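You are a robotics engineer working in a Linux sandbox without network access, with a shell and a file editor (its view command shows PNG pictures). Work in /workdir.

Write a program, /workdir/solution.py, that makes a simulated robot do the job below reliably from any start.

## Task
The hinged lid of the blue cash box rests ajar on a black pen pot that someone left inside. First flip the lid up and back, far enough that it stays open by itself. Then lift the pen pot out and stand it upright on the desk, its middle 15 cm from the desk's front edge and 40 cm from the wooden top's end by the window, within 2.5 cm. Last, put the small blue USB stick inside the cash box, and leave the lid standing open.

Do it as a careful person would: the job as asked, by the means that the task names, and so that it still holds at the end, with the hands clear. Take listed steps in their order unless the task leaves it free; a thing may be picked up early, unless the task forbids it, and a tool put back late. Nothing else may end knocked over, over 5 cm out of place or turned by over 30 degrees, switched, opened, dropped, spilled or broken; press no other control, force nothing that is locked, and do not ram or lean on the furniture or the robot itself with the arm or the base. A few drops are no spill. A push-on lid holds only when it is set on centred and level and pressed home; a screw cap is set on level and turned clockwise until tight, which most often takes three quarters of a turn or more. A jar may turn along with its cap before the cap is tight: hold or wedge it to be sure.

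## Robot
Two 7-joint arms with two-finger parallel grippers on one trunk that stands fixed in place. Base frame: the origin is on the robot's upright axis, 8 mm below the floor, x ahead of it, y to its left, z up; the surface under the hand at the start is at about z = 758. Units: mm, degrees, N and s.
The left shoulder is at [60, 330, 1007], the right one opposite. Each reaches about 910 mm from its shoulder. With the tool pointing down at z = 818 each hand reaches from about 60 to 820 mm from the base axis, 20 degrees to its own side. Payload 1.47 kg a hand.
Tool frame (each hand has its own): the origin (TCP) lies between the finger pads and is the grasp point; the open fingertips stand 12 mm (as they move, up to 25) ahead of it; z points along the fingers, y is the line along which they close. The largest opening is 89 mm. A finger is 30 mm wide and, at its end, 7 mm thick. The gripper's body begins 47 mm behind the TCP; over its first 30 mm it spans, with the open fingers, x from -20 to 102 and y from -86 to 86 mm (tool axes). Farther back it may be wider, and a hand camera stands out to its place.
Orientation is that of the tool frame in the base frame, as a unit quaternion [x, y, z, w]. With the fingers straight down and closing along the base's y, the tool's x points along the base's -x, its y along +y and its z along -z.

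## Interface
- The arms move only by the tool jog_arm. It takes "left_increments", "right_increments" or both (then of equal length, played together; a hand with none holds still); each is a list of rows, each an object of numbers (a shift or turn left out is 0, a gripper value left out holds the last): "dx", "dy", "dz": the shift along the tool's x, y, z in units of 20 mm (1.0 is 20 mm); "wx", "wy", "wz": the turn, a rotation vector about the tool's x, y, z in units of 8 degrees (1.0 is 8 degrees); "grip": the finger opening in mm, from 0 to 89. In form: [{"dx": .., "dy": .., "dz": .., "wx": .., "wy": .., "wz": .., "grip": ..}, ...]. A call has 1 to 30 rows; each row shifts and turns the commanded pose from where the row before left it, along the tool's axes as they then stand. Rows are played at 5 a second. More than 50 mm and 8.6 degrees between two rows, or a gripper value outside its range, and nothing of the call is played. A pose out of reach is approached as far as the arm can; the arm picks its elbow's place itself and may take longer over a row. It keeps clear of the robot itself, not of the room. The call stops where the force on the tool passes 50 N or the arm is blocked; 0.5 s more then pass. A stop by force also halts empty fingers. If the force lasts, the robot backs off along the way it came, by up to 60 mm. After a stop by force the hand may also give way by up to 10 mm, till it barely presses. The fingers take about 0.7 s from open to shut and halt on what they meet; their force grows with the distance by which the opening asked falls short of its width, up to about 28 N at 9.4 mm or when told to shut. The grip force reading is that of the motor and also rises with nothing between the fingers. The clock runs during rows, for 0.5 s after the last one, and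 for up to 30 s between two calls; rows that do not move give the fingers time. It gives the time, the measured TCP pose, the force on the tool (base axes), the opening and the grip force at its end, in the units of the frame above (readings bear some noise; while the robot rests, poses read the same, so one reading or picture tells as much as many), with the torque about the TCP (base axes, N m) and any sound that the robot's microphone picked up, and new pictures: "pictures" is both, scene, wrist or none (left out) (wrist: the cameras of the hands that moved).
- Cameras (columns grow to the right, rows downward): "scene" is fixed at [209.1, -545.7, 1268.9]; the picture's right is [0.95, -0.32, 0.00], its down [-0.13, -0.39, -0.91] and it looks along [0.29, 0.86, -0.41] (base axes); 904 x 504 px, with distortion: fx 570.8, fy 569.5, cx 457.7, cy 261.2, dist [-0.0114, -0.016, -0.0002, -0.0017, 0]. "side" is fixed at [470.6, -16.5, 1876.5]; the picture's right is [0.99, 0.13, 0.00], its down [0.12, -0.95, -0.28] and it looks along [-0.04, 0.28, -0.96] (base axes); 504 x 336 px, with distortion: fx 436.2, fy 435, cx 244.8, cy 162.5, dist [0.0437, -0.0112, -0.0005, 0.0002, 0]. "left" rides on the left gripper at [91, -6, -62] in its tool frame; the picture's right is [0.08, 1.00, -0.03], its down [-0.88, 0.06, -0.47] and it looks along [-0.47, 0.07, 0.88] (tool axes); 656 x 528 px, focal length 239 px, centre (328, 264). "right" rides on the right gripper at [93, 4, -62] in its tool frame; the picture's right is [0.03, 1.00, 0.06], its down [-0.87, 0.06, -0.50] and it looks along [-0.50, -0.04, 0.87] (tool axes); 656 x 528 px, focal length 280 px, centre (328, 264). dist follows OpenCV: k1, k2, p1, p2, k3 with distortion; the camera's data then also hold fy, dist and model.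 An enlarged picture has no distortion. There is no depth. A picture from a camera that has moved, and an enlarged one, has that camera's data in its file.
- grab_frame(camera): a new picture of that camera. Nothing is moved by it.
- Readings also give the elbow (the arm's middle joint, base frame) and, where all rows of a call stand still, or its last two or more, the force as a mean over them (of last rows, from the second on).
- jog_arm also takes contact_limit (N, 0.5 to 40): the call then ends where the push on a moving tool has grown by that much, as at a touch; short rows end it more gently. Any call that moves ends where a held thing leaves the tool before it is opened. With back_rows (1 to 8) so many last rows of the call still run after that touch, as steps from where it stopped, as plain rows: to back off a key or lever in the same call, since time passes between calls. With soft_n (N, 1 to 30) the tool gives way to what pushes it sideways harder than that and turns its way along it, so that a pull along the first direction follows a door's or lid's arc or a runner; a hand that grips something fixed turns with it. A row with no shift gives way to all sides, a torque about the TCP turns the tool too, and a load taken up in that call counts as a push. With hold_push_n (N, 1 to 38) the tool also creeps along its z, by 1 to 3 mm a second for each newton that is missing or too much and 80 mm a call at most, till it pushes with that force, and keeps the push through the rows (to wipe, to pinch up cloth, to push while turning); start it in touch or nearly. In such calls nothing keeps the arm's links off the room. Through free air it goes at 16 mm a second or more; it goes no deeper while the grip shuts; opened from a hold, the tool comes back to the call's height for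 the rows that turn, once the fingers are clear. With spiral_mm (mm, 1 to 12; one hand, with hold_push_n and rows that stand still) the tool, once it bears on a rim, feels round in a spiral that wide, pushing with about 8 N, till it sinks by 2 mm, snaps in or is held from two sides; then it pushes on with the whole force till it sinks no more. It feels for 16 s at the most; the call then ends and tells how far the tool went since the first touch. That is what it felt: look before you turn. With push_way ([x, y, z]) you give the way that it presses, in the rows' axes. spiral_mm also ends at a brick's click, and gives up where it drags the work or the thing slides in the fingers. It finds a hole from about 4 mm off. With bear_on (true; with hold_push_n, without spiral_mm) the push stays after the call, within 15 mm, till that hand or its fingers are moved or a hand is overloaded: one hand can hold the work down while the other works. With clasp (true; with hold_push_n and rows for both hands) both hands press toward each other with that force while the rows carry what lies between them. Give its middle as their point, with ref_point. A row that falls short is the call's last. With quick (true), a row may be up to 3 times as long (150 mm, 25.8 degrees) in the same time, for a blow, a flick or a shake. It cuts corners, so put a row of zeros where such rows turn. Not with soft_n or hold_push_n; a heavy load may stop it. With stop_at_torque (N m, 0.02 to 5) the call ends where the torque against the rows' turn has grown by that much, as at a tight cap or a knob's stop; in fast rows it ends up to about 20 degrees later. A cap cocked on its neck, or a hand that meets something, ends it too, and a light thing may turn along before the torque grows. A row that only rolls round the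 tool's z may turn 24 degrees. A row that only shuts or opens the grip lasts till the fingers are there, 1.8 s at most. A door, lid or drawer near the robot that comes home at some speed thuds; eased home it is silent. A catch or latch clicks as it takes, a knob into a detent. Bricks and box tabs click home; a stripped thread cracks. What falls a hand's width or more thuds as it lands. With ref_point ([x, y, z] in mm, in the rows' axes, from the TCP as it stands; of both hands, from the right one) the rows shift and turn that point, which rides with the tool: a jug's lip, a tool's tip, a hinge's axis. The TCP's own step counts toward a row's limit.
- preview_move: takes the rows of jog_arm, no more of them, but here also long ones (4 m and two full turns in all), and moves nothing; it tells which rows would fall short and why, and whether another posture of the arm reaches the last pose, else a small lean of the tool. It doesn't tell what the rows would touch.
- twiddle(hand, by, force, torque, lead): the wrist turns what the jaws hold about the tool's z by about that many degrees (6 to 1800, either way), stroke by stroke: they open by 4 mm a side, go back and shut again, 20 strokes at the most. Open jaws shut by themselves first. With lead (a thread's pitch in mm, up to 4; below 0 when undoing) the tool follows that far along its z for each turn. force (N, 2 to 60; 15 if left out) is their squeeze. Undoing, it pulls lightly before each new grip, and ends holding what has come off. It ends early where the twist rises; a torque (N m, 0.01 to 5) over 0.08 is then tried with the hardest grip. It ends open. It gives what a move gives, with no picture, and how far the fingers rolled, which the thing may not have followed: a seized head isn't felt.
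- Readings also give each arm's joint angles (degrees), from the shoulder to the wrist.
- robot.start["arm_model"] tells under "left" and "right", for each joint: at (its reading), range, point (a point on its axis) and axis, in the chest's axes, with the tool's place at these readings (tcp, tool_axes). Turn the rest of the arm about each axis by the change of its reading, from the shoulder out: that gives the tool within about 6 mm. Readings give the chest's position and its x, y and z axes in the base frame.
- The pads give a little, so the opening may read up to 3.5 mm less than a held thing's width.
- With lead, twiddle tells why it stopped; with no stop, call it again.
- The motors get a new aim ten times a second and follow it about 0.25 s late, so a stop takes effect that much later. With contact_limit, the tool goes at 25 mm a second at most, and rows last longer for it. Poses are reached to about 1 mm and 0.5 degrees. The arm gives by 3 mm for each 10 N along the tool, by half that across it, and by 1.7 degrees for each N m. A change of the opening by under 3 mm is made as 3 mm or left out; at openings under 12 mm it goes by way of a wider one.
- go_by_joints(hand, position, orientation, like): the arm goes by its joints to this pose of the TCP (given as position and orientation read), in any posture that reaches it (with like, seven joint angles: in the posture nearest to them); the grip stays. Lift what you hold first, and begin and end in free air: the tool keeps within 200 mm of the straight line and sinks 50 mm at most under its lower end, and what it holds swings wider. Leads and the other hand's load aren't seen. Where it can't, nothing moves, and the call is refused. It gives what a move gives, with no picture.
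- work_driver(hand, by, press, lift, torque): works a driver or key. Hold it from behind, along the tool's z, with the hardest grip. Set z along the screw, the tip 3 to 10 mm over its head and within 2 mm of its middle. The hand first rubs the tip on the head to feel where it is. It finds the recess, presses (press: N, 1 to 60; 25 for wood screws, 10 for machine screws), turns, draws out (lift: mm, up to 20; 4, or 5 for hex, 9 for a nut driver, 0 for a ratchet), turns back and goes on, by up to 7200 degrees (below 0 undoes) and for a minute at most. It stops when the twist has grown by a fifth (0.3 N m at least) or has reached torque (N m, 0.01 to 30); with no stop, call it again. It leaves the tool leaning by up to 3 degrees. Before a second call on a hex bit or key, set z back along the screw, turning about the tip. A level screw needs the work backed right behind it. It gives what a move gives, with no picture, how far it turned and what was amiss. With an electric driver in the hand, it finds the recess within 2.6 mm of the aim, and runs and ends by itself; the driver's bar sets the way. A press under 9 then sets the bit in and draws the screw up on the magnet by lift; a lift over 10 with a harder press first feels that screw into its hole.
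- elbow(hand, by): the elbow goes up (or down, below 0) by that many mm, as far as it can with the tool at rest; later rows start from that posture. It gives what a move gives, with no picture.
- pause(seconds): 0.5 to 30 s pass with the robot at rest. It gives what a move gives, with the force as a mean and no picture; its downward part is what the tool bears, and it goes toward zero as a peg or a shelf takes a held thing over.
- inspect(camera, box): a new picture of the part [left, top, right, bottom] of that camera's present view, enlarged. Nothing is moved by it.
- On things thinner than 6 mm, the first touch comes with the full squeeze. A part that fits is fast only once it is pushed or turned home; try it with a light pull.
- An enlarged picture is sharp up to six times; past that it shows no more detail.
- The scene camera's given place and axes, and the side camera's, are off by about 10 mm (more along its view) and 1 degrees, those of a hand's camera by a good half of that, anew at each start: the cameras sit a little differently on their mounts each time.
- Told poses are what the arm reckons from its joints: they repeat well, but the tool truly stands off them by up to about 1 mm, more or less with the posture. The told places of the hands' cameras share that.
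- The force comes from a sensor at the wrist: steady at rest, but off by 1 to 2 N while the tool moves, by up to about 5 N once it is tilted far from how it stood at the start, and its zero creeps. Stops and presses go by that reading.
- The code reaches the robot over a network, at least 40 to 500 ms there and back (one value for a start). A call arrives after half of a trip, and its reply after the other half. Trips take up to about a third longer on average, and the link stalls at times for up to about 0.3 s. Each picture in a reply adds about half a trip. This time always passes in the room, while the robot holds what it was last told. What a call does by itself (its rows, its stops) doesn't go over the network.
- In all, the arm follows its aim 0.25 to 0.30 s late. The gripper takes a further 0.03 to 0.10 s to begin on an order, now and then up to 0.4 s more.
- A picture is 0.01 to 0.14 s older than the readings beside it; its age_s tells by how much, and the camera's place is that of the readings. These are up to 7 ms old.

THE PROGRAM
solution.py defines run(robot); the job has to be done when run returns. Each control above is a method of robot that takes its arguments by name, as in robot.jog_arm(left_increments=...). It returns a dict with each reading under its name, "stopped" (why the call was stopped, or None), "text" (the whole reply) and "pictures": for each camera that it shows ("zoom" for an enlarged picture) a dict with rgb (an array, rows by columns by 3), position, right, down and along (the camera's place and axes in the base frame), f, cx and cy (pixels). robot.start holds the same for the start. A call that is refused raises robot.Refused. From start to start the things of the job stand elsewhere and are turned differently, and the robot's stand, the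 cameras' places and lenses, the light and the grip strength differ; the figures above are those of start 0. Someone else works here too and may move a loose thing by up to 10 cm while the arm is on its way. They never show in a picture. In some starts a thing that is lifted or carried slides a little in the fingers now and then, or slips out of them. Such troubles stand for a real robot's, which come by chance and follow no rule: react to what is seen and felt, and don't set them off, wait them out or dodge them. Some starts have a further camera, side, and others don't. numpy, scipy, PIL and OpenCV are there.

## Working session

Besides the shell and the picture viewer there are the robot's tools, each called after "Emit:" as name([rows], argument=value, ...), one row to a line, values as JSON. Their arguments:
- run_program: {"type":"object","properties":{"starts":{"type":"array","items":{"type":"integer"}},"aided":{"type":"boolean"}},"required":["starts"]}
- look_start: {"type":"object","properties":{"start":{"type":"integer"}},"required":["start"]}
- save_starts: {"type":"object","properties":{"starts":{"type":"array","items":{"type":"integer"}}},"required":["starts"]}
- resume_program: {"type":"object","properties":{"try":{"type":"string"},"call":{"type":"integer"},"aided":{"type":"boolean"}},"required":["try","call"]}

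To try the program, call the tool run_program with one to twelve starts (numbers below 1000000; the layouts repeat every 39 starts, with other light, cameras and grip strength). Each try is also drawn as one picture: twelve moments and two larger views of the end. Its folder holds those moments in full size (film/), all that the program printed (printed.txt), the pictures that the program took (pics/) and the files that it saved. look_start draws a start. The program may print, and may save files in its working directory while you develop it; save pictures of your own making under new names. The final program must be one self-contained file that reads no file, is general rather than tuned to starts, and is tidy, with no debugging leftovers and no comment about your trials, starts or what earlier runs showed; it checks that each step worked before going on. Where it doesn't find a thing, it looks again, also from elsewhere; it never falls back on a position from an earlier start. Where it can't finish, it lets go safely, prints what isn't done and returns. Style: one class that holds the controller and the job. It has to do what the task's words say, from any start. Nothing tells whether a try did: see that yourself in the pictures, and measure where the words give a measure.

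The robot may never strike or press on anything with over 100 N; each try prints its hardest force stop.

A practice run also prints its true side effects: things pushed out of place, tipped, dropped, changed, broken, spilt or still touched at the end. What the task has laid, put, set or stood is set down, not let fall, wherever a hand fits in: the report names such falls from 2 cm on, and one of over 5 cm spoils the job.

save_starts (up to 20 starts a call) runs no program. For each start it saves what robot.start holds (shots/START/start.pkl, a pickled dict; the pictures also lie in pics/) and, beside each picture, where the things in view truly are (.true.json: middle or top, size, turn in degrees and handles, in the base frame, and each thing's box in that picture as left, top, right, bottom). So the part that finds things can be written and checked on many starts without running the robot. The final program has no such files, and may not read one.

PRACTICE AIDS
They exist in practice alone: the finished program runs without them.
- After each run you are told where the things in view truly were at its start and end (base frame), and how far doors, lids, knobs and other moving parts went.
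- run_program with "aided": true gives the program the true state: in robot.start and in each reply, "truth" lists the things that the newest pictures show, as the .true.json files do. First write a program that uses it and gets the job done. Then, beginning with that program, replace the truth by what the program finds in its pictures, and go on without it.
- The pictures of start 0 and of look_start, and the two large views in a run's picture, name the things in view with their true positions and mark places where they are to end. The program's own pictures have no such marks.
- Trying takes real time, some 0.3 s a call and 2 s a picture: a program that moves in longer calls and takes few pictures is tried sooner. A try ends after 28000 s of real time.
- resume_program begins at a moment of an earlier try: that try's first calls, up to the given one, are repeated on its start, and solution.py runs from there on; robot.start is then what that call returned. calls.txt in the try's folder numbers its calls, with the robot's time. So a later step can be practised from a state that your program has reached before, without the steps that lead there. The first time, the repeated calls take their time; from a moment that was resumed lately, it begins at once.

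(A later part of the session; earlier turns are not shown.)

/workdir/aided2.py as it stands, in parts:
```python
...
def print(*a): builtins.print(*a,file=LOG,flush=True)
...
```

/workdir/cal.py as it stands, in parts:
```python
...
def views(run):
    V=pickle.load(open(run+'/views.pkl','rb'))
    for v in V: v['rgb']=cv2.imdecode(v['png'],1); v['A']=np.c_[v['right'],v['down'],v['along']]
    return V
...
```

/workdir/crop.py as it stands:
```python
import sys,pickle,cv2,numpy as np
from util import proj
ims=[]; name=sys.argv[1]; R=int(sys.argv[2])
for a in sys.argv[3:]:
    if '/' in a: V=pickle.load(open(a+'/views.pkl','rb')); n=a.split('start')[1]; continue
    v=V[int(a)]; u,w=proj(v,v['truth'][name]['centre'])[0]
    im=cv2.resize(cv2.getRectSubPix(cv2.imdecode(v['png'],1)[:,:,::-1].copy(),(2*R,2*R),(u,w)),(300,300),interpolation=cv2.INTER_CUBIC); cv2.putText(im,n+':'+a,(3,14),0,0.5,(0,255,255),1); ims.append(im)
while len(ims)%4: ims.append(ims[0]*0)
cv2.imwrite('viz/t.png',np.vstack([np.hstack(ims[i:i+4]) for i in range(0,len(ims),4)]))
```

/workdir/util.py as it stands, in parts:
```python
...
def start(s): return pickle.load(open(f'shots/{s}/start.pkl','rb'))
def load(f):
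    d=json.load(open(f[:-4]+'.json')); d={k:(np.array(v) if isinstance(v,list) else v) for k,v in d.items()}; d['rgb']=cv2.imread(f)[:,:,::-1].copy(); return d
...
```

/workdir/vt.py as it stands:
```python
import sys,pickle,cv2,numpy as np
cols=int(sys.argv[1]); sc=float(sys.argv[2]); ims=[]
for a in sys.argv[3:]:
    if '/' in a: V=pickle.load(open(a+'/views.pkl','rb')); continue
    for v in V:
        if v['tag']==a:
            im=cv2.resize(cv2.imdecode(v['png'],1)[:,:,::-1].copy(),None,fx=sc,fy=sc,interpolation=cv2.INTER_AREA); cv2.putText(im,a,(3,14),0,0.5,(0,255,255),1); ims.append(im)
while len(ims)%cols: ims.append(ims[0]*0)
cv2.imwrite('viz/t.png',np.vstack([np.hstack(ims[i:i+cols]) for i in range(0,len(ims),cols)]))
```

Emit:
run_program(starts=[34,36,37,38,41,63,65,70,104,109,143,148], aided=true)

```text
start 34: the program ran to its end; ended at 262 s after 122 calls; force stops 0; side effects: none; picture: runs/018_start34/film.png
truly, at the start (base frame, mm): cash box lid middle [488.0, -95.0, 849.0], turned to 10.9 degrees (shut 0.0, open 105.0); pen pot middle [449.0, -97.0, 806.0], turned -89.0 degrees; left desk end top [594.0, 334.0, 756.0], turned -91.0 degrees; usb stick middle [374.0, -284.0, 761.0], turned 161.0 degrees; cash box top [485.0, -96.0, 760.0], turned -86.0 degrees; cash box key middle [379.0, -102.0, 789.0], turned to 0.0 degrees (shut 0.0, open 90.0); cash box middle [485.0, -96.0, 783.0], turned -86.0 degrees
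truly, at the end (base frame, mm): cash box lid middle [614.0, -88.0, 890.0], turned to 105.0 degrees (shut 0.0, open 105.0); pen pot middle [471.0, 190.0, 802.0], turned -88.0 degrees; left desk end top [594.0, 334.0, 756.0], turned -91.0 degrees; usb stick middle [476.0, -117.0, 765.0], turned -87.0 degrees; cash box top [485.0, -96.0, 760.0], turned -86.0 degrees; cash box middle [485.0, -96.0, 783.0], turned -86.0 degrees; cash box key middle [380.0, -102.0, 789.0], turned to 0.0 degrees (shut 0.0, open 90.0)
truly, parts that move: cash box lid turns from 0 (shut) to 105 (open) degrees: 10.9 at the start, 10.9 to 105 on the way, 105 at the end; cash box key turns from 0 (shut) to 90 (open) degrees: 0 at the start, 0 to 0 on the way, 0 at the end; drawer key turns from 0 (shut) to 90 (open) degrees: 0 at the start, 0 to 0 on the way, 0 at the end; desk lamp switch slides from 0 (shut) to 2 (open) mm: -0 at the start, -0 to -0 on the way, -0 at the end; top drawer slides from 0 (shut) to 350 (open) mm: 0 at the start, 0 to 0 on the way, 0 at the end
Done: the lid stands open, the pen pot is on its place, the stick is in the box.

start 36: the program ran to its end; ended at 280 s after 154 calls; force stops 0; side effects: none; picture: runs/018_start36/film.png
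truly, at the start (base frame, mm): cash box lid middle [467.0, 42.0, 854.0], turned to 14.1 degrees (shut 0.0, open 105.0); pen pot middle [428.0, 48.0, 808.0], turned -100.0 degrees; left desk end top [604.0, 472.0, 756.0], turned -94.0 degrees; usb stick middle [502.0, -354.0, 761.0], turned 107.0 degrees; cash box key middle [357.0, 59.0, 789.0], turned to 0.0 degrees (shut 0.0, open 90.0); cash box middle [461.0, 43.0, 783.0], turned -99.0 degrees
truly, at the end (base frame, mm): cash box lid middle [590.0, 23.0, 890.0], turned to 105.0 degrees (shut 0.0, open 105.0); pen pot middle [475.0, 336.0, 804.0], turned -99.0 degrees; left desk end top [604.0, 472.0, 756.0], turned -94.0 degrees; usb stick middle [449.0, 22.0, 765.0], turned 81.0 degrees; cash box top [461.0, 43.0, 760.0], turned -99.0 degrees; cash box key middle [357.0, 59.0, 789.0], turned to 0.0 degrees (shut 0.0, open 90.0); cash box middle [461.0, 43.0, 783.0], turned -99.0 degrees; order form bottom sheet middle [654.0, -342.0, 757.0], its own corners [[558.0, -257.0, 757.0], [542.0, -404.0, 757.0], [750.0, -428.0, 757.0], [767.0, -281.0, 757.0]], 100% lying open; order form top sheet middle [658.0, -338.0, 757.0], its own corners [[564.0, -250.0, 757.0], [543.0, -397.0, 757.0], [751.0, -426.0, 757.0], [772.0, -280.0, 757.0]], 100% lying open
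truly, parts that move: cash box lid turns from 0 (shut) to 105 (open) degrees: 14.1 at the start, 14.1 to 105 on the way, 105 at the end; cash box key turns from 0 (shut) to 90 (open) degrees: 0 at the start, 0 to 0 on the way, 0 at the end; top drawer slides from 0 (shut) to 350 (open) mm: 0 at the start, 0 to 0 on the way, 0 at the end; grey stapler lever turns from 0 (shut) to 10 (open) degrees: -0 at the start, -0 to -0 on the way, -0 at the end; grey stapler release button slides from 0 (shut) to 3 (open) mm: -0 at the start, -0 to -0 on the way, -0 at the end
Done: the lid stands open, the pen pot is on its place, the stick is in the box.

start 37: the program ran to its end; ended at 245 s after 131 calls; force stops 0; side effects: none; picture: runs/018_start37/film.png
truly, at the start (base frame, mm): cash box lid middle [475.0, 88.0, 851.0], turned to 15.6 degrees (shut 0.0, open 105.0); pen pot middle [442.0, 86.0, 804.0], turned -86.0 degrees; left desk end top [549.0, 535.0, 752.0], turned -87.0 degrees; usb stick middle [484.0, -408.0, 757.0], turned -117.0 degrees; cash box top [468.0, 87.0, 756.0], turned -85.0 degrees; cash box key middle [363.0, 78.0, 785.0], turned to 0.0 degrees (shut 0.0, open 90.0)
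truly, at the end (base frame, mm): cash box lid middle [598.0, 98.0, 886.0], turned to 105.0 degrees (shut 0.0, open 105.0); pen pot middle [438.0, 382.0, 800.0], turned -88.0 degrees; left desk end top [549.0, 535.0, 752.0], turned -87.0 degrees; usb stick middle [461.0, 65.0, 761.0], turned -85.0 degrees; cash box top [468.0, 87.0, 756.0], turned -85.0 degrees; cash box middle [468.0, 87.0, 778.0], turned -85.0 degrees; cash box key middle [363.0, 78.0, 785.0], turned to 0.0 degrees (shut 0.0, open 90.0); grey stapler lever middle [485.0, -668.0, 796.0], turned to -0.0 degrees (shut 0.0, open 10.0); grey stapler magazine middle [474.0, -664.0, 784.0], turned to 0.0 degrees (shut 0.0, open 6.0); grey stapler tray middle [488.0, -669.0, 779.0], slid to 0.2 (shut 0.0, open 82.0); grey stapler middle [477.0, -665.0, 768.0], turned -110.0 degrees
truly, parts that move: cash box lid turns from 0 (shut) to 105 (open) degrees: 15.6 at the start, 15.6 to 105 on the way, 105 at the end; cash box key turns from 0 (shut) to 90 (open) degrees: 0 at the start, 0 to 0 on the way, 0 at the end; grey stapler lever turns from 0 (shut) to 10 (open) degrees: -0 at the start, -0 to -0 on the way, -0 at the end; grey stapler magazine turns from 0 (shut) to 6 (open) degrees: 0 at the start, 0 to 0 on the way, 0 at the end; grey stapler tray slides from 0 (shut) to 82 (open) mm: 0.2 at the start, 0.2 to 0.2 on the way, 0.2 at the end; drawer key turns from 0 (shut) to 90 (open) degrees: 0 at the start, 0 to 0 on the way, 0 at the end; top drawer slides from 0 (shut) to 350 (open) mm: 0 at the start, 0 to 0 on the way, 0 at the end; letter scale tare button slides from 0 (shut) to 2 (open) mm: -0 at the start, -0 to -0 on the way, -0 at the end
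Done: the lid stands open, the pen pot is on its place, the stick is in the box.

start 38: the program ran to its end; ended at 209 s after 117 calls; force stops 0; side effects: none; picture: runs/018_start38/film.png
truly, at the start (base frame, mm): cash box lid middle [505.0, -72.0, 851.0], turned to 18.8 degrees (shut 0.0, open 105.0); pen pot middle [458.0, -66.0, 804.0], turned -97.0 degrees; left desk end top [636.0, 352.0, 747.0], turned -95.0 degrees; usb stick middle [443.0, -519.0, 751.0], turned -100.0 degrees; cash box key middle [390.0, -59.0, 780.0], turned to 0.0 degrees (shut 0.0, open 90.0); cash box middle [495.0, -71.0, 774.0], turned -96.0 degrees
truly, at the end (base frame, mm): cash box lid middle [624.0, -85.0, 881.0], turned to 105.0 degrees (shut 0.0, open 105.0); pen pot middle [504.0, 214.0, 799.0], turned -93.0 degrees; left desk end top [636.0, 352.0, 747.0], turned -95.0 degrees; usb stick middle [486.0, -91.0, 755.0], turned -96.0 degrees; cash box top [495.0, -71.0, 751.0], turned -96.0 degrees; cash box key middle [390.0, -59.0, 780.0], turned to 0.0 degrees (shut 0.0, open 90.0); cash box middle [495.0, -71.0, 774.0], turned -96.0 degrees; order form bottom sheet middle [670.0, -463.0, 747.0], its own corners [[576.0, -376.0, 747.0], [556.0, -522.0, 747.0], [764.0, -550.0, 747.0], [784.0, -404.0, 747.0]], 100% lying open; order form top sheet middle [673.0, -459.0, 748.0], its own corners [[582.0, -370.0, 748.0], [558.0, -516.0, 748.0], [765.0, -549.0, 748.0], [789.0, -403.0, 748.0]], 100% lying open
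truly, parts that move: cash box lid turns from 0 (shut) to 105 (open) degrees: 18.8 at the start, 18.8 to 105 on the way, 105 at the end; cash box key turns from 0 (shut) to 90 (open) degrees: 0 at the start, 0 to 0 on the way, 0 at the end; grey stapler lever turns from 0 (shut) to 10 (open) degrees: -0 at the start, -0 to -0 on the way, -0 at the end; grey stapler tray slides from 0 (shut) to 82 (open) mm: 0.2 at the start, 0.2 to 0.2 on the way, 0.2 at the end; grey stapler magazine turns from 0 (shut) to 6 (open) degrees: 0 at the start, 0 to 0 on the way, 0 at the end; drawer key turns from 0 (shut) to 90 (open) degrees: 0 at the start, 0 to 0 on the way, 0 at the end; top drawer slides from 0 (shut) to 350 (open) mm: 0 at the start, 0 to 0 on the way, 0 at the end; letter scale tare button slides from 0 (shut) to 2 (open) mm: -0 at the start, -0 to -0 on the way, -0 at the end
Done: the lid stands open, the pen pot is on its place, the stick is in the box.

start 41: the program ran to its end; ended at 205 s after 101 calls; force stops 0; side effects: none; picture: runs/018_start41/film.png
truly, at the start (base frame, mm): cash box lid middle [462.0, 40.0, 850.0], turned to 14.2 degrees (shut 0.0, open 105.0); pen pot middle [423.0, 42.0, 804.0], turned -94.0 degrees; left desk end top [584.0, 470.0, 752.0], turned -94.0 degrees; usb stick middle [357.0, -380.0, 757.0], turned 142.0 degrees; cash box top [457.0, 40.0, 756.0], turned -94.0 degrees; cash box key middle [351.0, 47.0, 785.0], turned to 0.0 degrees (shut 0.0, open 90.0); cash box middle [457.0, 40.0, 779.0], turned -94.0 degrees
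truly, at the end (base frame, mm): cash box lid middle [586.0, 31.0, 886.0], turned to 105.0 degrees (shut 0.0, open 105.0); pen pot middle [455.0, 335.0, 800.0], turned -93.0 degrees; left desk end top [584.0, 470.0, 752.0], turned -94.0 degrees; usb stick middle [445.0, 21.0, 761.0], turned 86.0 degrees; cash box top [457.0, 40.0, 756.0], turned -94.0 degrees; order form bottom sheet middle [631.0, -345.0, 752.0], its own corners [[535.0, -259.0, 752.0], [518.0, -406.0, 752.0], [726.0, -431.0, 752.0], [744.0, -284.0, 752.0]], 100% lying open; order form top sheet middle [634.0, -341.0, 753.0], its own corners [[541.0, -253.0, 753.0], [519.0, -399.0, 753.0], [727.0, -429.0, 753.0], [749.0, -283.0, 753.0]], 100% lying open; cash box key middle [351.0, 47.0, 785.0], turned to 0.0 degrees (shut 0.0, open 90.0); grey stapler lever middle [333.0, -663.0, 796.0], turned to -0.0 degrees (shut 0.0, open 10.0); cash box middle [457.0, 40.0, 779.0], turned -94.0 degrees; delivery note middle [624.0, -541.0, 752.0], its own corners [[518.0, -468.0, 752.0], [520.0, -616.0, 752.0], [730.0, -613.0, 753.0], [728.0, -466.0, 752.0]], 100% lying open; grey stapler middle [328.0, -656.0, 768.0], turned -145.0 degrees
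truly, parts that move: cash box lid turns from 0 (shut) to 105 (open) degrees: 14.2 at the start, 14.2 to 105 on the way, 105 at the end; cash box key turns from 0 (shut) to 90 (open) degrees: 0 at the start, 0 to 0 on the way, 0 at the end; grey stapler lever turns from 0 (shut) to 10 (open) degrees: -0 at the start, -0 to -0 on the way, -0 at the end; drawer key turns from 0 (shut) to 90 (open) degrees: 0 at the start, 0 to 0 on the way, 0 at the end; top drawer slides from 0 (shut) to 350 (open) mm: 0 at the start, 0 to 0 on the way, 0 at the end; grey stapler release button slides from 0 (shut) to 3 (open) mm: -0 at the start, -0 to -0 on the way, -0 at the end
Done: the lid stands open, the pen pot is on its place, the stick is in the box.

start 63: the program ran to its end; ended at 223 s after 122 calls; force stops 0; side effects: none; picture: runs/018_start63/film.png
truly, at the start (base frame, mm): cash box lid middle [421.0, -41.0, 860.0], turned to 16.5 degrees (shut 0.0, open 105.0); pen pot middle [383.0, -42.0, 812.0], turned -87.0 degrees; left desk end top [529.0, 399.0, 759.0], turned -91.0 degrees; usb stick middle [333.0, -491.0, 764.0], turned 108.0 degrees; cash box top [414.0, -41.0, 763.0], turned -88.0 degrees; cash box key middle [309.0, -45.0, 792.0], turned to 0.0 degrees (shut 0.0, open 90.0); cash box middle [414.0, -41.0, 786.0], turned -88.0 degrees
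truly, at the end (base frame, mm): cash box lid middle [544.0, -37.0, 893.0], turned to 105.0 degrees (shut 0.0, open 105.0); pen pot middle [407.0, 254.0, 808.0], turned -84.0 degrees; left desk end top [529.0, 399.0, 759.0], turned -91.0 degrees; usb stick middle [404.0, -61.0, 768.0], turned 92.0 degrees; cash box top [414.0, -41.0, 763.0], turned -88.0 degrees; order form bottom sheet middle [625.0, -412.0, 760.0], its own corners [[525.0, -332.0, 760.0], [516.0, -480.0, 760.0], [726.0, -492.0, 760.0], [734.0, -344.0, 760.0]], 100% lying open; order form top sheet middle [628.0, -408.0, 760.0], its own corners [[530.0, -325.0, 760.0], [517.0, -473.0, 760.0], [727.0, -490.0, 760.0], [739.0, -343.0, 760.0]], 100% lying open; cash box middle [414.0, -41.0, 786.0], turned -88.0 degrees; cash box key middle [309.0, -45.0, 792.0], turned to 0.0 degrees (shut 0.0, open 90.0); invoice bottom sheet middle [633.0, -222.0, 760.0], its own corners [[523.0, -155.0, 760.0], [533.0, -302.0, 760.0], [742.0, -289.0, 760.0], [733.0, -141.0, 760.0]], 100% lying open; invoice top sheet middle [636.0, -218.0, 760.0], its own corners [[528.0, -148.0, 760.0], [534.0, -296.0, 760.0], [744.0, -288.0, 760.0], [738.0, -140.0, 760.0]], 100% lying open
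truly, parts that move: cash box lid turns from 0 (shut) to 105 (open) degrees: 16.5 at the start, 16.5 to 105 on the way, 105 at the end; cash box key turns from 0 (shut) to 90 (open) degrees: 0 at the start, 0 to 0 on the way, 0 at the end; drawer key turns from 0 (shut) to 90 (open) degrees: 0 at the start, 0 to 0 on the way, 0 at the end; top drawer slides from 0 (shut) to 350 (open) mm: 0 at the start, 0 to 0 on the way, 0 at the end; grey stapler lever turns from 0 (shut) to 10 (open) degrees: -0 at the start, -0 to -0 on the way, -0 at the end; grey stapler release button slides from 0 (shut) to 3 (open) mm: -0 at the start, -0 to -0 on the way, -0 at the end; grey stapler magazine turns from 0 (shut) to 6 (open) degrees: 0 at the start, 0 to 0 on the way, 0 at the end; grey stapler tray slides from 0 (shut) to 82 (open) mm: 0.2 at the start, 0.2 to 0.2 on the way, 0.2 at the end
Done: the lid stands open, the pen pot is on its place, the stick is in the box.

start 65: the program ran to its end; ended at 199 s after 102 calls; force stops 0; side effects: none; picture: runs/018_start65/film.png
truly, at the start (base frame, mm): cash box lid middle [461.0, 124.0, 852.0], turned to 14.3 degrees (shut 0.0, open 105.0); pen pot middle [423.0, 123.0, 806.0], turned -89.0 degrees; left desk end top [543.0, 562.0, 754.0], turned -87.0 degrees; usb stick middle [492.0, -367.0, 759.0], turned 155.0 degrees; cash box key middle [350.0, 122.0, 787.0], turned to 0.0 degrees (shut 0.0, open 90.0); cash box middle [455.0, 124.0, 781.0], turned -89.0 degrees
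truly, at the end (base frame, mm): cash box lid middle [586.0, 126.0, 889.0], turned to 105.0 degrees (shut 0.0, open 105.0); pen pot middle [428.0, 413.0, 802.0], turned -87.0 degrees; left desk end top [543.0, 562.0, 754.0], turned -87.0 degrees; usb stick middle [448.0, 102.0, 763.0], turned -89.0 degrees; grey stapler lever middle [484.0, -543.0, 798.0], turned to -0.0 degrees (shut 0.0, open 10.0); grey stapler magazine middle [474.0, -539.0, 786.0], turned to 0.0 degrees (shut 0.0, open 6.0); grey stapler tray middle [488.0, -545.0, 781.0], slid to 0.2 (shut 0.0, open 82.0); grey stapler middle [477.0, -541.0, 770.0], turned -111.0 degrees; cash box key middle [350.0, 122.0, 787.0], turned to 0.0 degrees (shut 0.0, open 90.0); cash box middle [456.0, 124.0, 781.0], turned -89.0 degrees
truly, parts that move: cash box lid turns from 0 (shut) to 105 (open) degrees: 14.3 at the start, 14.3 to 105 on the way, 105 at the end; cash box key turns from 0 (shut) to 90 (open) degrees: 0 at the start, 0 to 0 on the way, 0 at the end; grey stapler release button slides from 0 (shut) to 3 (open) mm: -0 at the start, -0 to -0 on the way, -0 at the end; grey stapler lever turns from 0 (shut) to 10 (open) degrees: -0 at the start, -0 to -0 on the way, -0 at the end; grey stapler magazine turns from 0 (shut) to 6 (open) degrees: 0 at the start, 0 to 0 on the way, 0 at the end; grey stapler tray slides from 0 (shut) to 82 (open) mm: 0.2 at the start, 0.2 to 0.2 on the way, 0.2 at the end; drawer key turns from 0 (shut) to 90 (open) degrees: 0 at the start, 0 to 0 on the way, 0 at the end; top drawer slides from 0 (shut) to 350 (open) mm: 0 at the start, 0 to 0 on the way, 0 at the end
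Done: the lid stands open, the pen pot is on its place, the stick is in the box.

start 70: the program ran to its end; ended at 197 s after 101 calls; force stops 0; side effects: none; picture: runs/018_start70/film.png
truly, at the start (base frame, mm): cash box lid middle [430.0, 64.0, 848.0], turned to 19.0 degrees (shut 0.0, open 105.0); pen pot middle [383.0, 68.0, 800.0], turned -96.0 degrees; left desk end top [563.0, 501.0, 744.0], turned -95.0 degrees; usb stick middle [296.0, -262.0, 748.0], turned -114.0 degrees; cash box top [421.0, 65.0, 748.0], turned -96.0 degrees; cash box key middle [316.0, 75.0, 776.0], turned to 0.0 degrees (shut 0.0, open 90.0)
truly, at the end (base frame, mm): cash box lid middle [550.0, 51.0, 878.0], turned to 105.0 degrees (shut 0.0, open 105.0); pen pot middle [433.0, 365.0, 796.0], turned -95.0 degrees; left desk end top [563.0, 501.0, 744.0], turned -95.0 degrees; usb stick middle [410.0, 43.0, 752.0], turned -96.0 degrees; cash box top [421.0, 65.0, 748.0], turned -96.0 degrees; grey stapler lever middle [372.0, -610.0, 787.0], turned to -0.0 degrees (shut 0.0, open 10.0); order form bottom sheet middle [607.0, -314.0, 744.0], its own corners [[511.0, -228.0, 744.0], [493.0, -375.0, 744.0], [702.0, -400.0, 744.0], [720.0, -254.0, 744.0]], 100% lying open; grey stapler middle [364.0, -608.0, 760.0], turned -103.0 degrees; order form top sheet middle [610.0, -310.0, 744.0], its own corners [[517.0, -222.0, 744.0], [495.0, -368.0, 744.0], [703.0, -399.0, 744.0], [725.0, -253.0, 744.0]], 100% lying open; delivery note middle [599.0, -510.0, 744.0], its own corners [[494.0, -437.0, 744.0], [495.0, -585.0, 744.0], [705.0, -583.0, 744.0], [704.0, -435.0, 744.0]], 100% lying open; cash box key middle [316.0, 75.0, 777.0], turned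 to 0.0 degrees (shut 0.0, open 90.0); cash box middle [421.0, 65.0, 770.0], turned -96.0 degrees
truly, parts that move: cash box lid turns from 0 (shut) to 105 (open) degrees: 19 at the start, 19 to 105 on the way, 105 at the end; cash box key turns from 0 (shut) to 90 (open) degrees: 0 at the start, 0 to 0 on the way, 0 at the end; grey stapler lever turns from 0 (shut) to 10 (open) degrees: -0 at the start, -0 to -0 on the way, -0 at the end; grey stapler magazine turns from 0 (shut) to 6 (open) degrees: 0 at the start, 0 to 0 on the way, 0 at the end; grey stapler tray slides from 0 (shut) to 82 (open) mm: 0.2 at the start, 0.2 to 0.2 on the way, 0.2 at the end; top drawer slides from 0 (shut) to 350 (open) mm: 0 at the start, 0 to 0 on the way, 0 at the end
Done: the lid stands open, the pen pot is on its place, the stick is in the box.

start 104: the program ran to its end; ended at 199 s after 103 calls; force stops 0; side effects: none; picture: runs/018_start104/film.png
truly, at the start (base frame, mm): cash box lid middle [461.0, 124.0, 852.0], turned to 14.3 degrees (shut 0.0, open 105.0); pen pot middle [423.0, 123.0, 806.0], turned -89.0 degrees; left desk end top [543.0, 562.0, 754.0], turned -87.0 degrees; usb stick middle [492.0, -367.0, 759.0], turned 155.0 degrees; cash box top [456.0, 124.0, 758.0], turned -89.0 degrees; cash box key middle [350.0, 122.0, 787.0], turned to 0.0 degrees (shut 0.0, open 90.0); cash box middle [456.0, 124.0, 781.0], turned -89.0 degrees
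truly, at the end (base frame, mm): cash box lid middle [586.0, 126.0, 889.0], turned to 105.0 degrees (shut 0.0, open 105.0); pen pot middle [429.0, 409.0, 802.0], turned -88.0 degrees; left desk end top [543.0, 562.0, 754.0], turned -87.0 degrees; usb stick middle [447.0, 102.0, 763.0], turned -89.0 degrees; cash box top [456.0, 124.0, 759.0], turned -89.0 degrees; grey stapler lever middle [484.0, -544.0, 798.0], turned to -0.0 degrees (shut 0.0, open 10.0); grey stapler middle [477.0, -541.0, 770.0], turned -111.0 degrees; cash box key middle [350.0, 122.0, 787.0], turned to 0.0 degrees (shut 0.0, open 90.0); cash box middle [456.0, 124.0, 781.0], turned -89.0 degrees
truly, parts that move: cash box lid turns from 0 (shut) to 105 (open) degrees: 14.3 at the start, 14.3 to 105 on the way, 105 at the end; cash box key turns from 0 (shut) to 90 (open) degrees: 0 at the start, 0 to 0 on the way, 0 at the end; grey stapler release button slides from 0 (shut) to 3 (open) mm: -0 at the start, -0 to -0 on the way, -0 at the end; grey stapler lever turns from 0 (shut) to 10 (open) degrees: -0 at the start, -0 to -0 on the way, -0 at the end; grey stapler magazine turns from 0 (shut) to 6 (open) degrees: 0 at the start, 0 to 0 on the way, 0 at the end; grey stapler tray slides from 0 (shut) to 82 (open) mm: 0.2 at the start, 0.2 to 0.2 on the way, 0.2 at the end; drawer key turns from 0 (shut) to 90 (open) degrees: 0 at the start, 0 to 0 on the way, 0 at the end; top drawer slides from 0 (shut) to 350 (open) mm: 0 at the start, 0 to 0 on the way, 0 at the end
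Done: the lid stands open, the pen pot is on its place, the stick is in the box.

start 109: the program ran to its end; ended at 214 s after 114 calls; force stops 0; side effects: none; picture: runs/018_start109/film.png
truly, at the start (base frame, mm): cash box lid middle [430.0, 64.0, 848.0], turned to 19.0 degrees (shut 0.0, open 105.0); pen pot middle [383.0, 69.0, 800.0], turned -96.0 degrees; left desk end top [563.0, 501.0, 744.0], turned -94.0 degrees; usb stick middle [296.0, -262.0, 748.0], turned -114.0 degrees; cash box top [421.0, 65.0, 748.0], turned -96.0 degrees; cash box key middle [316.0, 75.0, 776.0], turned to 0.0 degrees (shut 0.0, open 90.0); cash box middle [421.0, 65.0, 770.0], turned -96.0 degrees
truly, at the end (base frame, mm): cash box lid middle [550.0, 52.0, 878.0], turned to 105.0 degrees (shut 0.0, open 105.0); pen pot middle [431.0, 367.0, 796.0], turned -99.0 degrees; left desk end top [563.0, 501.0, 744.0], turned -94.0 degrees; usb stick middle [410.0, 45.0, 752.0], turned -95.0 degrees; cash box top [421.0, 65.0, 748.0], turned -96.0 degrees; grey stapler lever middle [372.0, -610.0, 787.0], turned to -0.0 degrees (shut 0.0, open 10.0); grey stapler magazine middle [361.0, -607.0, 775.0], turned to 0.0 degrees (shut 0.0, open 6.0); grey stapler tray middle [376.0, -611.0, 770.0], slid to 0.2 (shut 0.0, open 82.0); order form bottom sheet middle [607.0, -314.0, 744.0], its own corners [[512.0, -228.0, 744.0], [494.0, -375.0, 744.0], [702.0, -400.0, 744.0], [720.0, -253.0, 744.0]], 100% lying open; order form top sheet middle [610.0, -310.0, 744.0], its own corners [[517.0, -222.0, 744.0], [495.0, -368.0, 744.0], [703.0, -399.0, 744.0], [725.0, -253.0, 744.0]], 100% lying open; grey stapler middle [365.0, -608.0, 760.0], turned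 -103.0 degrees; delivery note middle [599.0, -510.0, 744.0], its own corners [[494.0, -437.0, 744.0], [495.0, -585.0, 744.0], [705.0, -583.0, 744.0], [704.0, -435.0, 744.0]], 100% lying open; cash box key middle [316.0, 76.0, 777.0], turned to 0.0 degrees (shut 0.0, open 90.0); cash box middle [421.0, 65.0, 770.0], turned -96.0 degrees
truly, parts that move: cash box lid turns from 0 (shut) to 105 (open) degrees: 19 at the start, 19 to 105 on the way, 105 at the end; cash box key turns from 0 (shut) to 90 (open) degrees: 0 at the start, 0 to 0 on the way, 0 at the end; grey stapler lever turns from 0 (shut) to 10 (open) degrees: -0 at the start, -0 to -0 on the way, -0 at the end; grey stapler magazine turns from 0 (shut) to 6 (open) degrees: 0 at the start, 0 to 0 on the way, 0 at the end; grey stapler tray slides from 0 (shut) to 82 (open) mm: 0.2 at the start, 0.2 to 0.2 on the way, 0.2 at the end; grey stapler release button slides from 0 (shut) to 3 (open) mm: -0 at the start, -0 to -0 on the way, -0 at the end
Done: the lid stands open, the pen pot is on its place, the stick is in the box.

start 143: the program ran to its end; ended at 228 s after 102 calls; force stops 0; side effects: none; picture: runs/018_start143/film.png
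truly, at the start (base frame, mm): cash box lid middle [461.0, 124.0, 852.0], turned to 14.3 degrees (shut 0.0, open 105.0); pen pot middle [423.0, 123.0, 806.0], turned -89.0 degrees; left desk end top [543.0, 562.0, 754.0], turned -87.0 degrees; usb stick middle [492.0, -367.0, 759.0], turned 155.0 degrees; cash box key middle [350.0, 122.0, 787.0], turned to 0.0 degrees (shut 0.0, open 90.0)
truly, at the end (base frame, mm): cash box lid middle [586.0, 126.0, 889.0], turned to 105.0 degrees (shut 0.0, open 105.0); pen pot middle [428.0, 412.0, 802.0], turned -89.0 degrees; left desk end top [543.0, 562.0, 754.0], turned -87.0 degrees; usb stick middle [448.0, 102.0, 763.0], turned -90.0 degrees; cash box top [456.0, 124.0, 759.0], turned -89.0 degrees; grey stapler lever middle [484.0, -543.0, 798.0], turned to -0.0 degrees (shut 0.0, open 10.0); grey stapler middle [477.0, -541.0, 770.0], turned -111.0 degrees; cash box middle [456.0, 124.0, 781.0], turned -89.0 degrees
truly, parts that move: cash box lid turns from 0 (shut) to 105 (open) degrees: 14.3 at the start, 14.3 to 105 on the way, 105 at the end; cash box key turns from 0 (shut) to 90 (open) degrees: 0 at the start, 0 to 0 on the way, 0 at the end; grey stapler release button slides from 0 (shut) to 3 (open) mm: -0 at the start, -0 to -0 on the way, -0 at the end; grey stapler lever turns from 0 (shut) to 10 (open) degrees: -0 at the start, -0 to -0 on the way, -0 at the end; grey stapler magazine turns from 0 (shut) to 6 (open) degrees: 0 at the start, 0 to 0 on the way, 0 at the end; grey stapler tray slides from 0 (shut) to 82 (open) mm: 0.2 at the start, 0.2 to 0.2 on the way, 0.2 at the end; drawer key turns from 0 (shut) to 90 (open) degrees: 0 at the start, 0 to 0 on the way, 0 at the end; top drawer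 slides from 0 (shut) to 350 (open) mm: 0 at the start, 0 to 0 on the way, 0 at the end
Done: the lid stands open, the pen pot is on its place, the stick is in the box.

start 148: the program ran to its end; ended at 177 s after 81 calls; force stops 0; side effects: pen pot tipped; picture: runs/018_start148/film.png
truly, at the start (base frame, mm): cash box lid middle [430.0, 64.0, 848.0], turned to 19.0 degrees (shut 0.0, open 105.0); pen pot middle [383.0, 68.0, 800.0], turned -96.0 degrees; left desk end top [563.0, 501.0, 744.0], turned -95.0 degrees; usb stick middle [296.0, -262.0, 748.0], turned -114.0 degrees; cash box top [421.0, 65.0, 748.0], turned -96.0 degrees; cash box key middle [316.0, 75.0, 776.0], turned to 0.0 degrees (shut 0.0, open 90.0); cash box middle [421.0, 65.0, 770.0], turned -96.0 degrees; invoice bottom sheet middle [627.0, -125.0, 744.0], its own corners [[522.0, -51.0, 744.0], [522.0, -199.0, 744.0], [732.0, -199.0, 744.0], [732.0, -51.0, 744.0]], 100% lying open; invoice top sheet middle [630.0, -121.0, 744.0], its own corners [[527.0, -45.0, 744.0], [523.0, -193.0, 744.0], [733.0, -198.0, 744.0], [737.0, -50.0, 744.0]], 100% lying open
truly, at the end (base frame, mm): cash box lid middle [550.0, 51.0, 878.0], turned to 105.0 degrees (shut 0.0, open 105.0); pen pot middle [295.0, 298.0, 781.0], turned -64.0 degrees; left desk end top [563.0, 501.0, 744.0], turned -95.0 degrees; usb stick middle [296.0, -262.0, 748.0], turned -114.0 degrees; cash box top [421.0, 65.0, 748.0], turned -96.0 degrees; grey stapler lever middle [372.0, -610.0, 787.0], turned to -0.0 degrees (shut 0.0, open 10.0); grey stapler tray middle [376.0, -611.0, 770.0], slid to 0.2 (shut 0.0, open 82.0); order form bottom sheet middle [607.0, -314.0, 744.0],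 its own corners [[511.0, -228.0, 744.0], [493.0, -375.0, 744.0], [702.0, -400.0, 744.0], [720.0, -254.0, 744.0]], 100% lying open; grey stapler middle [364.0, -608.0, 760.0], turned -103.0 degrees; order form top sheet middle [610.0, -310.0, 744.0], its own corners [[517.0, -222.0, 744.0], [495.0, -368.0, 744.0], [703.0, -399.0, 744.0], [725.0, -253.0, 744.0]], 100% lying open; delivery note middle [599.0, -510.0, 744.0], its own corners [[494.0, -437.0, 744.0], [495.0, -585.0, 744.0], [705.0, -583.0, 744.0], [704.0, -435.0, 744.0]], 100% lying open
truly, parts that move: cash box lid turns from 0 (shut) to 105 (open) degrees: 19 at the start, 19 to 105 on the way, 105 at the end; cash box key turns from 0 (shut) to 90 (open) degrees: 0 at the start, 0 to 0 on the way, 0 at the end; grey stapler lever turns from 0 (shut) to 10 (open) degrees: -0 at the start, -0 to -0 on the way, -0 at the end; grey stapler magazine turns from 0 (shut) to 6 (open) degrees: 0 at the start, 0 to 0 on the way, 0 at the end; grey stapler tray slides from 0 (shut) to 82 (open) mm: 0.2 at the start, 0.2 to 0.2 on the way, 0.2 at the end
Not done: stand the pen pot on its place; put the USB stick into the box; confirm that everything stayed in place. Reason: no upright pen pot is to be seen
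```

```bash
cd /workdir && cat cover.txt; python3 summ.py runs/018_* | sed 's/#[0-9]*ELBOW //g; s/#[0-9]*t //g; s/stow\[36,0,0,0\] //g; s/grip_stick+ //g; s/grip_pot+ //g; s/box([-0-9]*,[-0-9]*,10[456]) //g' ; sed -n '/> carry_pot/,/> let_go/p' runs/018_start148/log.txt | grep -v "^ #[6-9]\|^  File\|^   " | cut -c1-200; python3 vt.py 3 0.65 runs/018_start148 v14 v15 v16 v17 v20 v21
```

```text
side_front  E..xxxxxxx.E EExxxxxxxxEE EExxxxxxxxEE
side_back   ...xxxxxxx.. ..xxxxxxxx.. EExxxxxxxx..
front       ...xxxxxxx.. .Exxxxxxxxx. .Exxxxxxxxxx
in_side     ..xxxxxxxxxE ..xxxxxxxxxx xxxxxxxxxxxE
in_front    EExxxxxxxxx. EExxxxxxxxxx xxxxxxxxxxxx
in_back     ..xxxxxxxxx. .xxxxxxxxxxx .xxxxxxxxxxx
77.17986989021301
104 : z+0.8 box(-1,-1,14) goal(-1,-1) stick(1,-1,-1)169/3 swing_lid pot(1,0,1,-3)70 set_down+ pot(-0,0,2,-4)81 stick(-0,0,-0)205/0/8 set_down+ stick(1,0,-1)48/220/23 stick(0,1,-1)58/224/21 pot(1,0,2,-4)81 | ez 1210.0 J4 152.0 F 1
109 : z-0.1 box(-2,0,20) goal(-1,3) stick(-3,0,0)157/5 swing_lid pot(-0,-0,2,-0)69 grip_pot-FAIL pot(1,-0,2,-3)66 set_down+ pot(1,-1,3,-4)81 stick(-1,-0,0)181/87/13 set_down+ stick(1,1,-2)58/195/23 stick(0,2,-1)55/188/22 pot(1,-0,3,-4)81 | ez 1195.0 J4 174.0 F 1
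143 : z+0.1 box(-0,-1,14) goal(-1,1) stick(1,-0,-1)177/4 swing_lid pot(1,1,1,-1)67 set_down+ pot(-0,0,2,-4)78 stick(0,1,-0)195/0/11 set_down+ stick(3,2,-0)68/209/20 stick(3,1,-0)74/208/21 pot(0,-1,2,-2)79 | ez 1190.0 J4 153.0 F 1
148 : z+2.4 box(-2,0,19) goal(-1,2) stick(-3,-1,-0)160/11 swing_lid pot(-0,1,2,-0)70 #55SLIP set_down-FAIL POTMISS POTMISS POTMISS POTMISS     raise RuntimeError("no upright pen pot is to be seen") RuntimeError: no upright pen pot is to be seen let_go | ez 1242.0 J4 151.0 F 1
34 : z+1.2 box(-1,-0,11) goal(-0,-0) stick(0,-1,-0)218/2 swing_lid pot(-1,0,0,-3)65 set_down+ pot(-1,-0,2,-7)80 stick(0,-1,0)232/47/14 grip_stick-FAIL stick(0,-1,-0)201/45/12 stick(0,-1,-0)231/23/13 set_down+ stick(0,-1,-0)64/245/26 stick(0,-0,1)50/245/25 pot(0,-0,2,-2)79 | ez 1189.0 J4 165.0 F 2
36 : z+4.4 box(-1,0,14) goal(1,0) stick(3,0,-2)178/2 swing_lid pot(1,2,0,1)69 set_down+ pot(0,-1,2,-0)80 stick(2,-1,-2)202/0/11 grip_stick-FAIL stick(2,-1,-2)167/0/5 stick(2,-1,-1)191/0/11 #99SLIP set_down-FAIL stick(2,-0,-1)174/0/6 #115SLIP set_down-FAIL stick(4,2,-1)165/32/12 set_down+ stick(3,-1,-2)37/215/21 stick(3,-1,-1)28/227/20 pot(0,-1,2,-0)79 | ez 1246.0 J4 147.0 F 2
37 : z+2.5 box(-1,-1,16) goal(2,-2) stick(-2,-1,2)199/1 swing_lid pot(1,-1,0,3)67 #55SLIP set_down-FAIL pot(-0,-1,2,-0)76 set_down+ pot(0,0,2,-3)77 stick(-0,0,0)219/0/22 #92SLIP set_down-FAIL stick(-0,0,0)215/35/19 set_down+ stick(-0,1,-4)55/235/22 stick(-0,1,-3)59/234/22 pot(-0,-1,2,-0)78 | ez 1213.0 J4 153.0 F 1
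38 : z+2.5 box(-2,0,19) goal(1,-1) stick(-5,2,-1)170/2 swing_lid pot(1,1,2,-0)66 set_down+ pot(1,0,3,-4)79 stick(-1,1,-0)196/0/16 #79SLIP set_down-FAIL stick(-1,1,0)194/48/15 set_down+ stick(0,2,-0)57/172/22 stick(0,2,-2)53/184/20 pot(1,1,3,-4)78 | ez 1213.0 J4 146.0 F 1
41 : z+0.5 box(-1,-0,15) goal(-0,1) stick(1,-2,-1)179/10 swing_lid pot(-1,2,0,-4)66 set_down+ pot(1,-1,3,-5)80 stick(-0,-1,-0)204/9/9 set_down+ stick(2,-1,-1)33/252/24 stick(2,-1,-0)29/262/22 pot(0,-1,3,-8)80 | ez 1242.0 J4 162.0 F 1
63 : z+0.5 box(-1,-0,17) goal(0,0) stick(1,-2,-1)152/5 swing_lid pot(1,1,1,-1)69 set_down+ pot(-1,-1,1,0)76 stick(1,-1,0)160/0/12 #77SLIP set_down-FAIL stick(1,-1,-0)148/16/10 stick(1,-1,-0)165/0/14 set_down+ stick(2,-2,3)56/248/20 stick(3,-2,2)49/240/19 pot(-0,-0,2,-4)76 | ez 1207.0 J4 159.0 F 2
65 : z+0.1 box(-0,-0,14) goal(-2,3) stick(0,-1,-0)159/1 swing_lid pot(0,1,1,-3)66 set_down+ pot(1,-1,2,-4)76 stick(-0,-1,0)185/0/7 set_down+ stick(1,1,-1)42/190/23 stick(2,1,1)49/191/20 pot(1,0,2,-4)76 | ez 1201.0 J4 154.0 F 2
70 : z+0.2 box(-0,-0,19) goal(1,0) stick(-4,1,0)157/7 swing_lid pot(0,1,2,-2)67 set_down+ pot(0,-1,2,-3)77 stick(-2,-0,-0)186/13/19 set_down+ stick(0,1,-1)53/232/22 stick(0,1,0)53/224/21 pot(1,-1,2,-3)77 | ez 1188.0 J4 174.0 F 1
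> carry_pot
> carry
 #55 j l 21  t 126.2 [391.7 345.6 923.5] F [ 0.2  0.  -0.1] w 0.0 J [ -10  -24    6  148    3   56 -102] ez 1296 stopped in row 17 (left hand): the held thing left the tool; the commanded pose is now 
> set_down
 #56 j l 2  t 127.8 [391.9 345.8 923.6] F [ 0.  -0.4  0.1] w 19.9 J [ -10  -24    7  148    3   56 -101] ez 1296  
 #57 j l 5  t 129.8 [390.9 345.7 973.8] F [-0.1 -0.3 -0.1] w 19.9 J [  -9  -28    6  142    3   66 -101] ez 1291  
< set_down False ERR  cpu 0.0
< carry False ERR  cpu 0.0
< carry_pot [427.2 342.1] ERR  cpu 0.0
 #58 j l 9  t 132.6 [ 418.7  342.5 1025.8] F [-0.1 -0.4 -0.3] w 19.9 J [   1  -23   -3  130   -1   74 -146] ez 1297  
 #59 j l 3  t 134.8 [ 418.4  342.3 1025.7] F [-0.2 -0.3  0. ] w 88.9 J [   1  -23   -3  130   -1   73 -146] ez 1297  
  view 14 left [ 418.4  342.3 1025.7   34.9    0.1    0.1]
  view 15 left [ 426.6  372.2 1027.   115.2   -0.3    0. ]
> detect_pot
< detect_pot None ERR  cpu 0.9
  view 16 left [ 416.6  215.2 1026.4   34.7    0.1    0. ]
  view 17 left [ 427.4  245.3 1026.2  115.2   -0.2    0.1]
> detect_pot
< detect_pot None ERR  cpu 1.0
  view 18 left [ 380.8   34.2 1026.    35.2    0.1   -0.1]
  view 19 left [ 391.6   64.9 1026.5  114.5   -0.1    0.2]
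> detect_pot
< detect_pot None ERR  cpu 1.0
  view 20 left [ 450.7  395.7 1026.6   35.2   -0.    -0.3]
  view 21 left [ 462.5  425.6 1027.1  115.2    0.2   -0.1]
> detect_pot
< detect_pot None ERR  cpu 1.0
Traceback (most recent call last):
RuntimeError: no upright pen pot is to be seen

> let_go
```

View /workdir/viz/t.png

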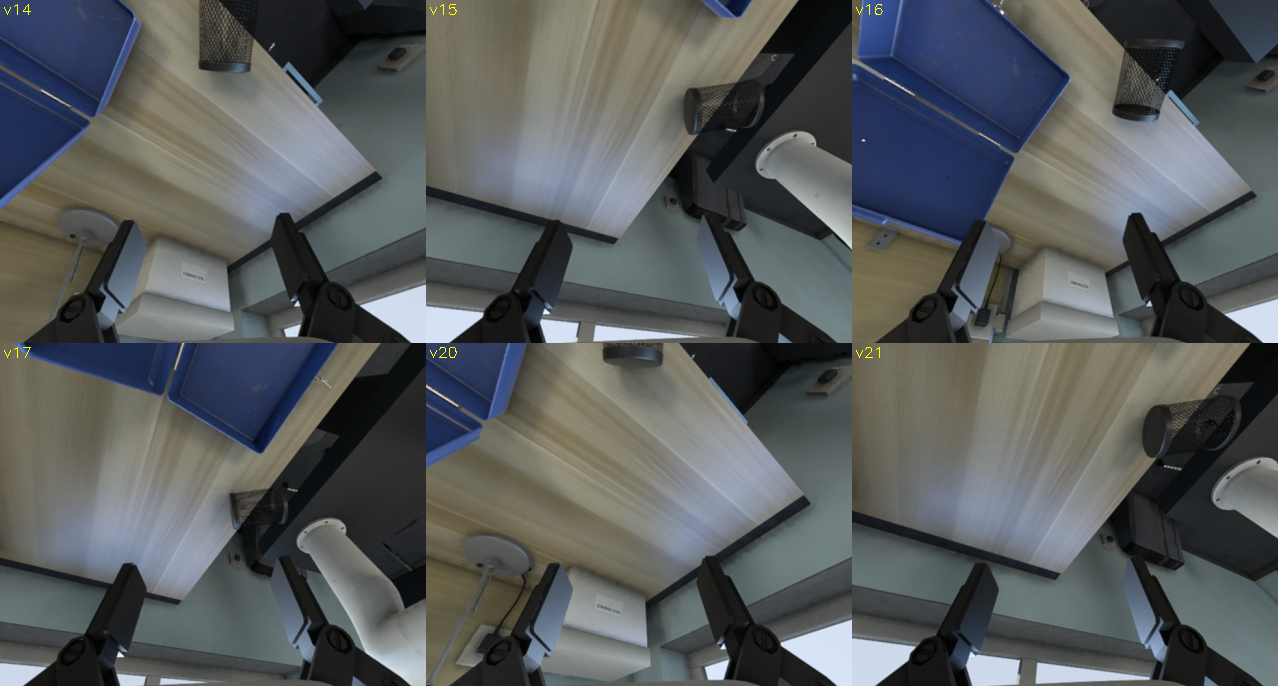

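```bash
cd /workdir && python3 - <<'E'
import pickle,numpy as np
from util import *
V=pickle.load(open('runs/018_start148/views.pkl','rb')); print(V[13].get('truth')['pen pot']); print(V[16]['truth']['pen pot'])
V=pickle.load(open('runs/018_start37/views.pkl','rb')); print(V[14]['truth']['pen pot'])
m=start(3)['arm_model']['left']; print([j['range'] for j in m['joints']] if 'joints' in m else m.keys())
E
grep "left the tool" runs/018_start37/log.txt | cut -c1-150; cat fk.py | head -30;  python3 crop.py 'pen pot' 90 runs/018_start148 15 16 17 21
```

```text
{'name': 'pen pot', 'centre': [384.0, 68.0, 800.0], 'size': [77.0, 77.0, 105.0], 'yaw': -96.0, 'tilt': 0, 'foot_top_z': [748.0, 852.0]}
{'name': 'pen pot', 'centre': [295.0, 298.0, 781.0], 'size': [77.0, 77.0, 105.0], 'yaw': -64.0, 'tilt': 91, 'foot_top_z': [733.0, 829.0]}
{'name': 'pen pot', 'centre': [439.0, 353.0, 800.0], 'size': [76.0, 76.0, 96.0], 'yaw': -88.0, 'tilt': 0, 'foot_top_z': [752.0, 848.0]}
dict_keys(['at', 'range', 'point', 'axis', 'slides', 'tcp', 'tool_axes'])
 #55 j l 21  t 107.2 [403.1 379.2 907.3] F [-0.4  0.3  0.2] w 0.0 J [-11 -20   2 147   1  53 -94] ez 1301 stopped in row 20 (left hand): the held thin
 #92 j r 28  t 173.1 [ 473.7 -138.8  799.9] F [ 0.3 -0.4  0.2] w 0.0 J [ 11  14  14 131  -5  36 -65] ez 1280 stopped in row 14 (right hand): the held 
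from util import *
M=start(0)['arm_model']
def fk(h,q):
    m=M[h]; R=np.eye(3); t=np.zeros(3)
    for a,p,d in zip(m['axis'],m['point'],np.array(q)-m['at']):
        Q=Rot.from_rotvec(np.array(a)*d,degrees=True).as_matrix(); t=t+R@(p-Q@p); R=R@Q
    return R@m['tcp']+t+[0,0,1007],R@np.array(m['tool_axes']).T
```

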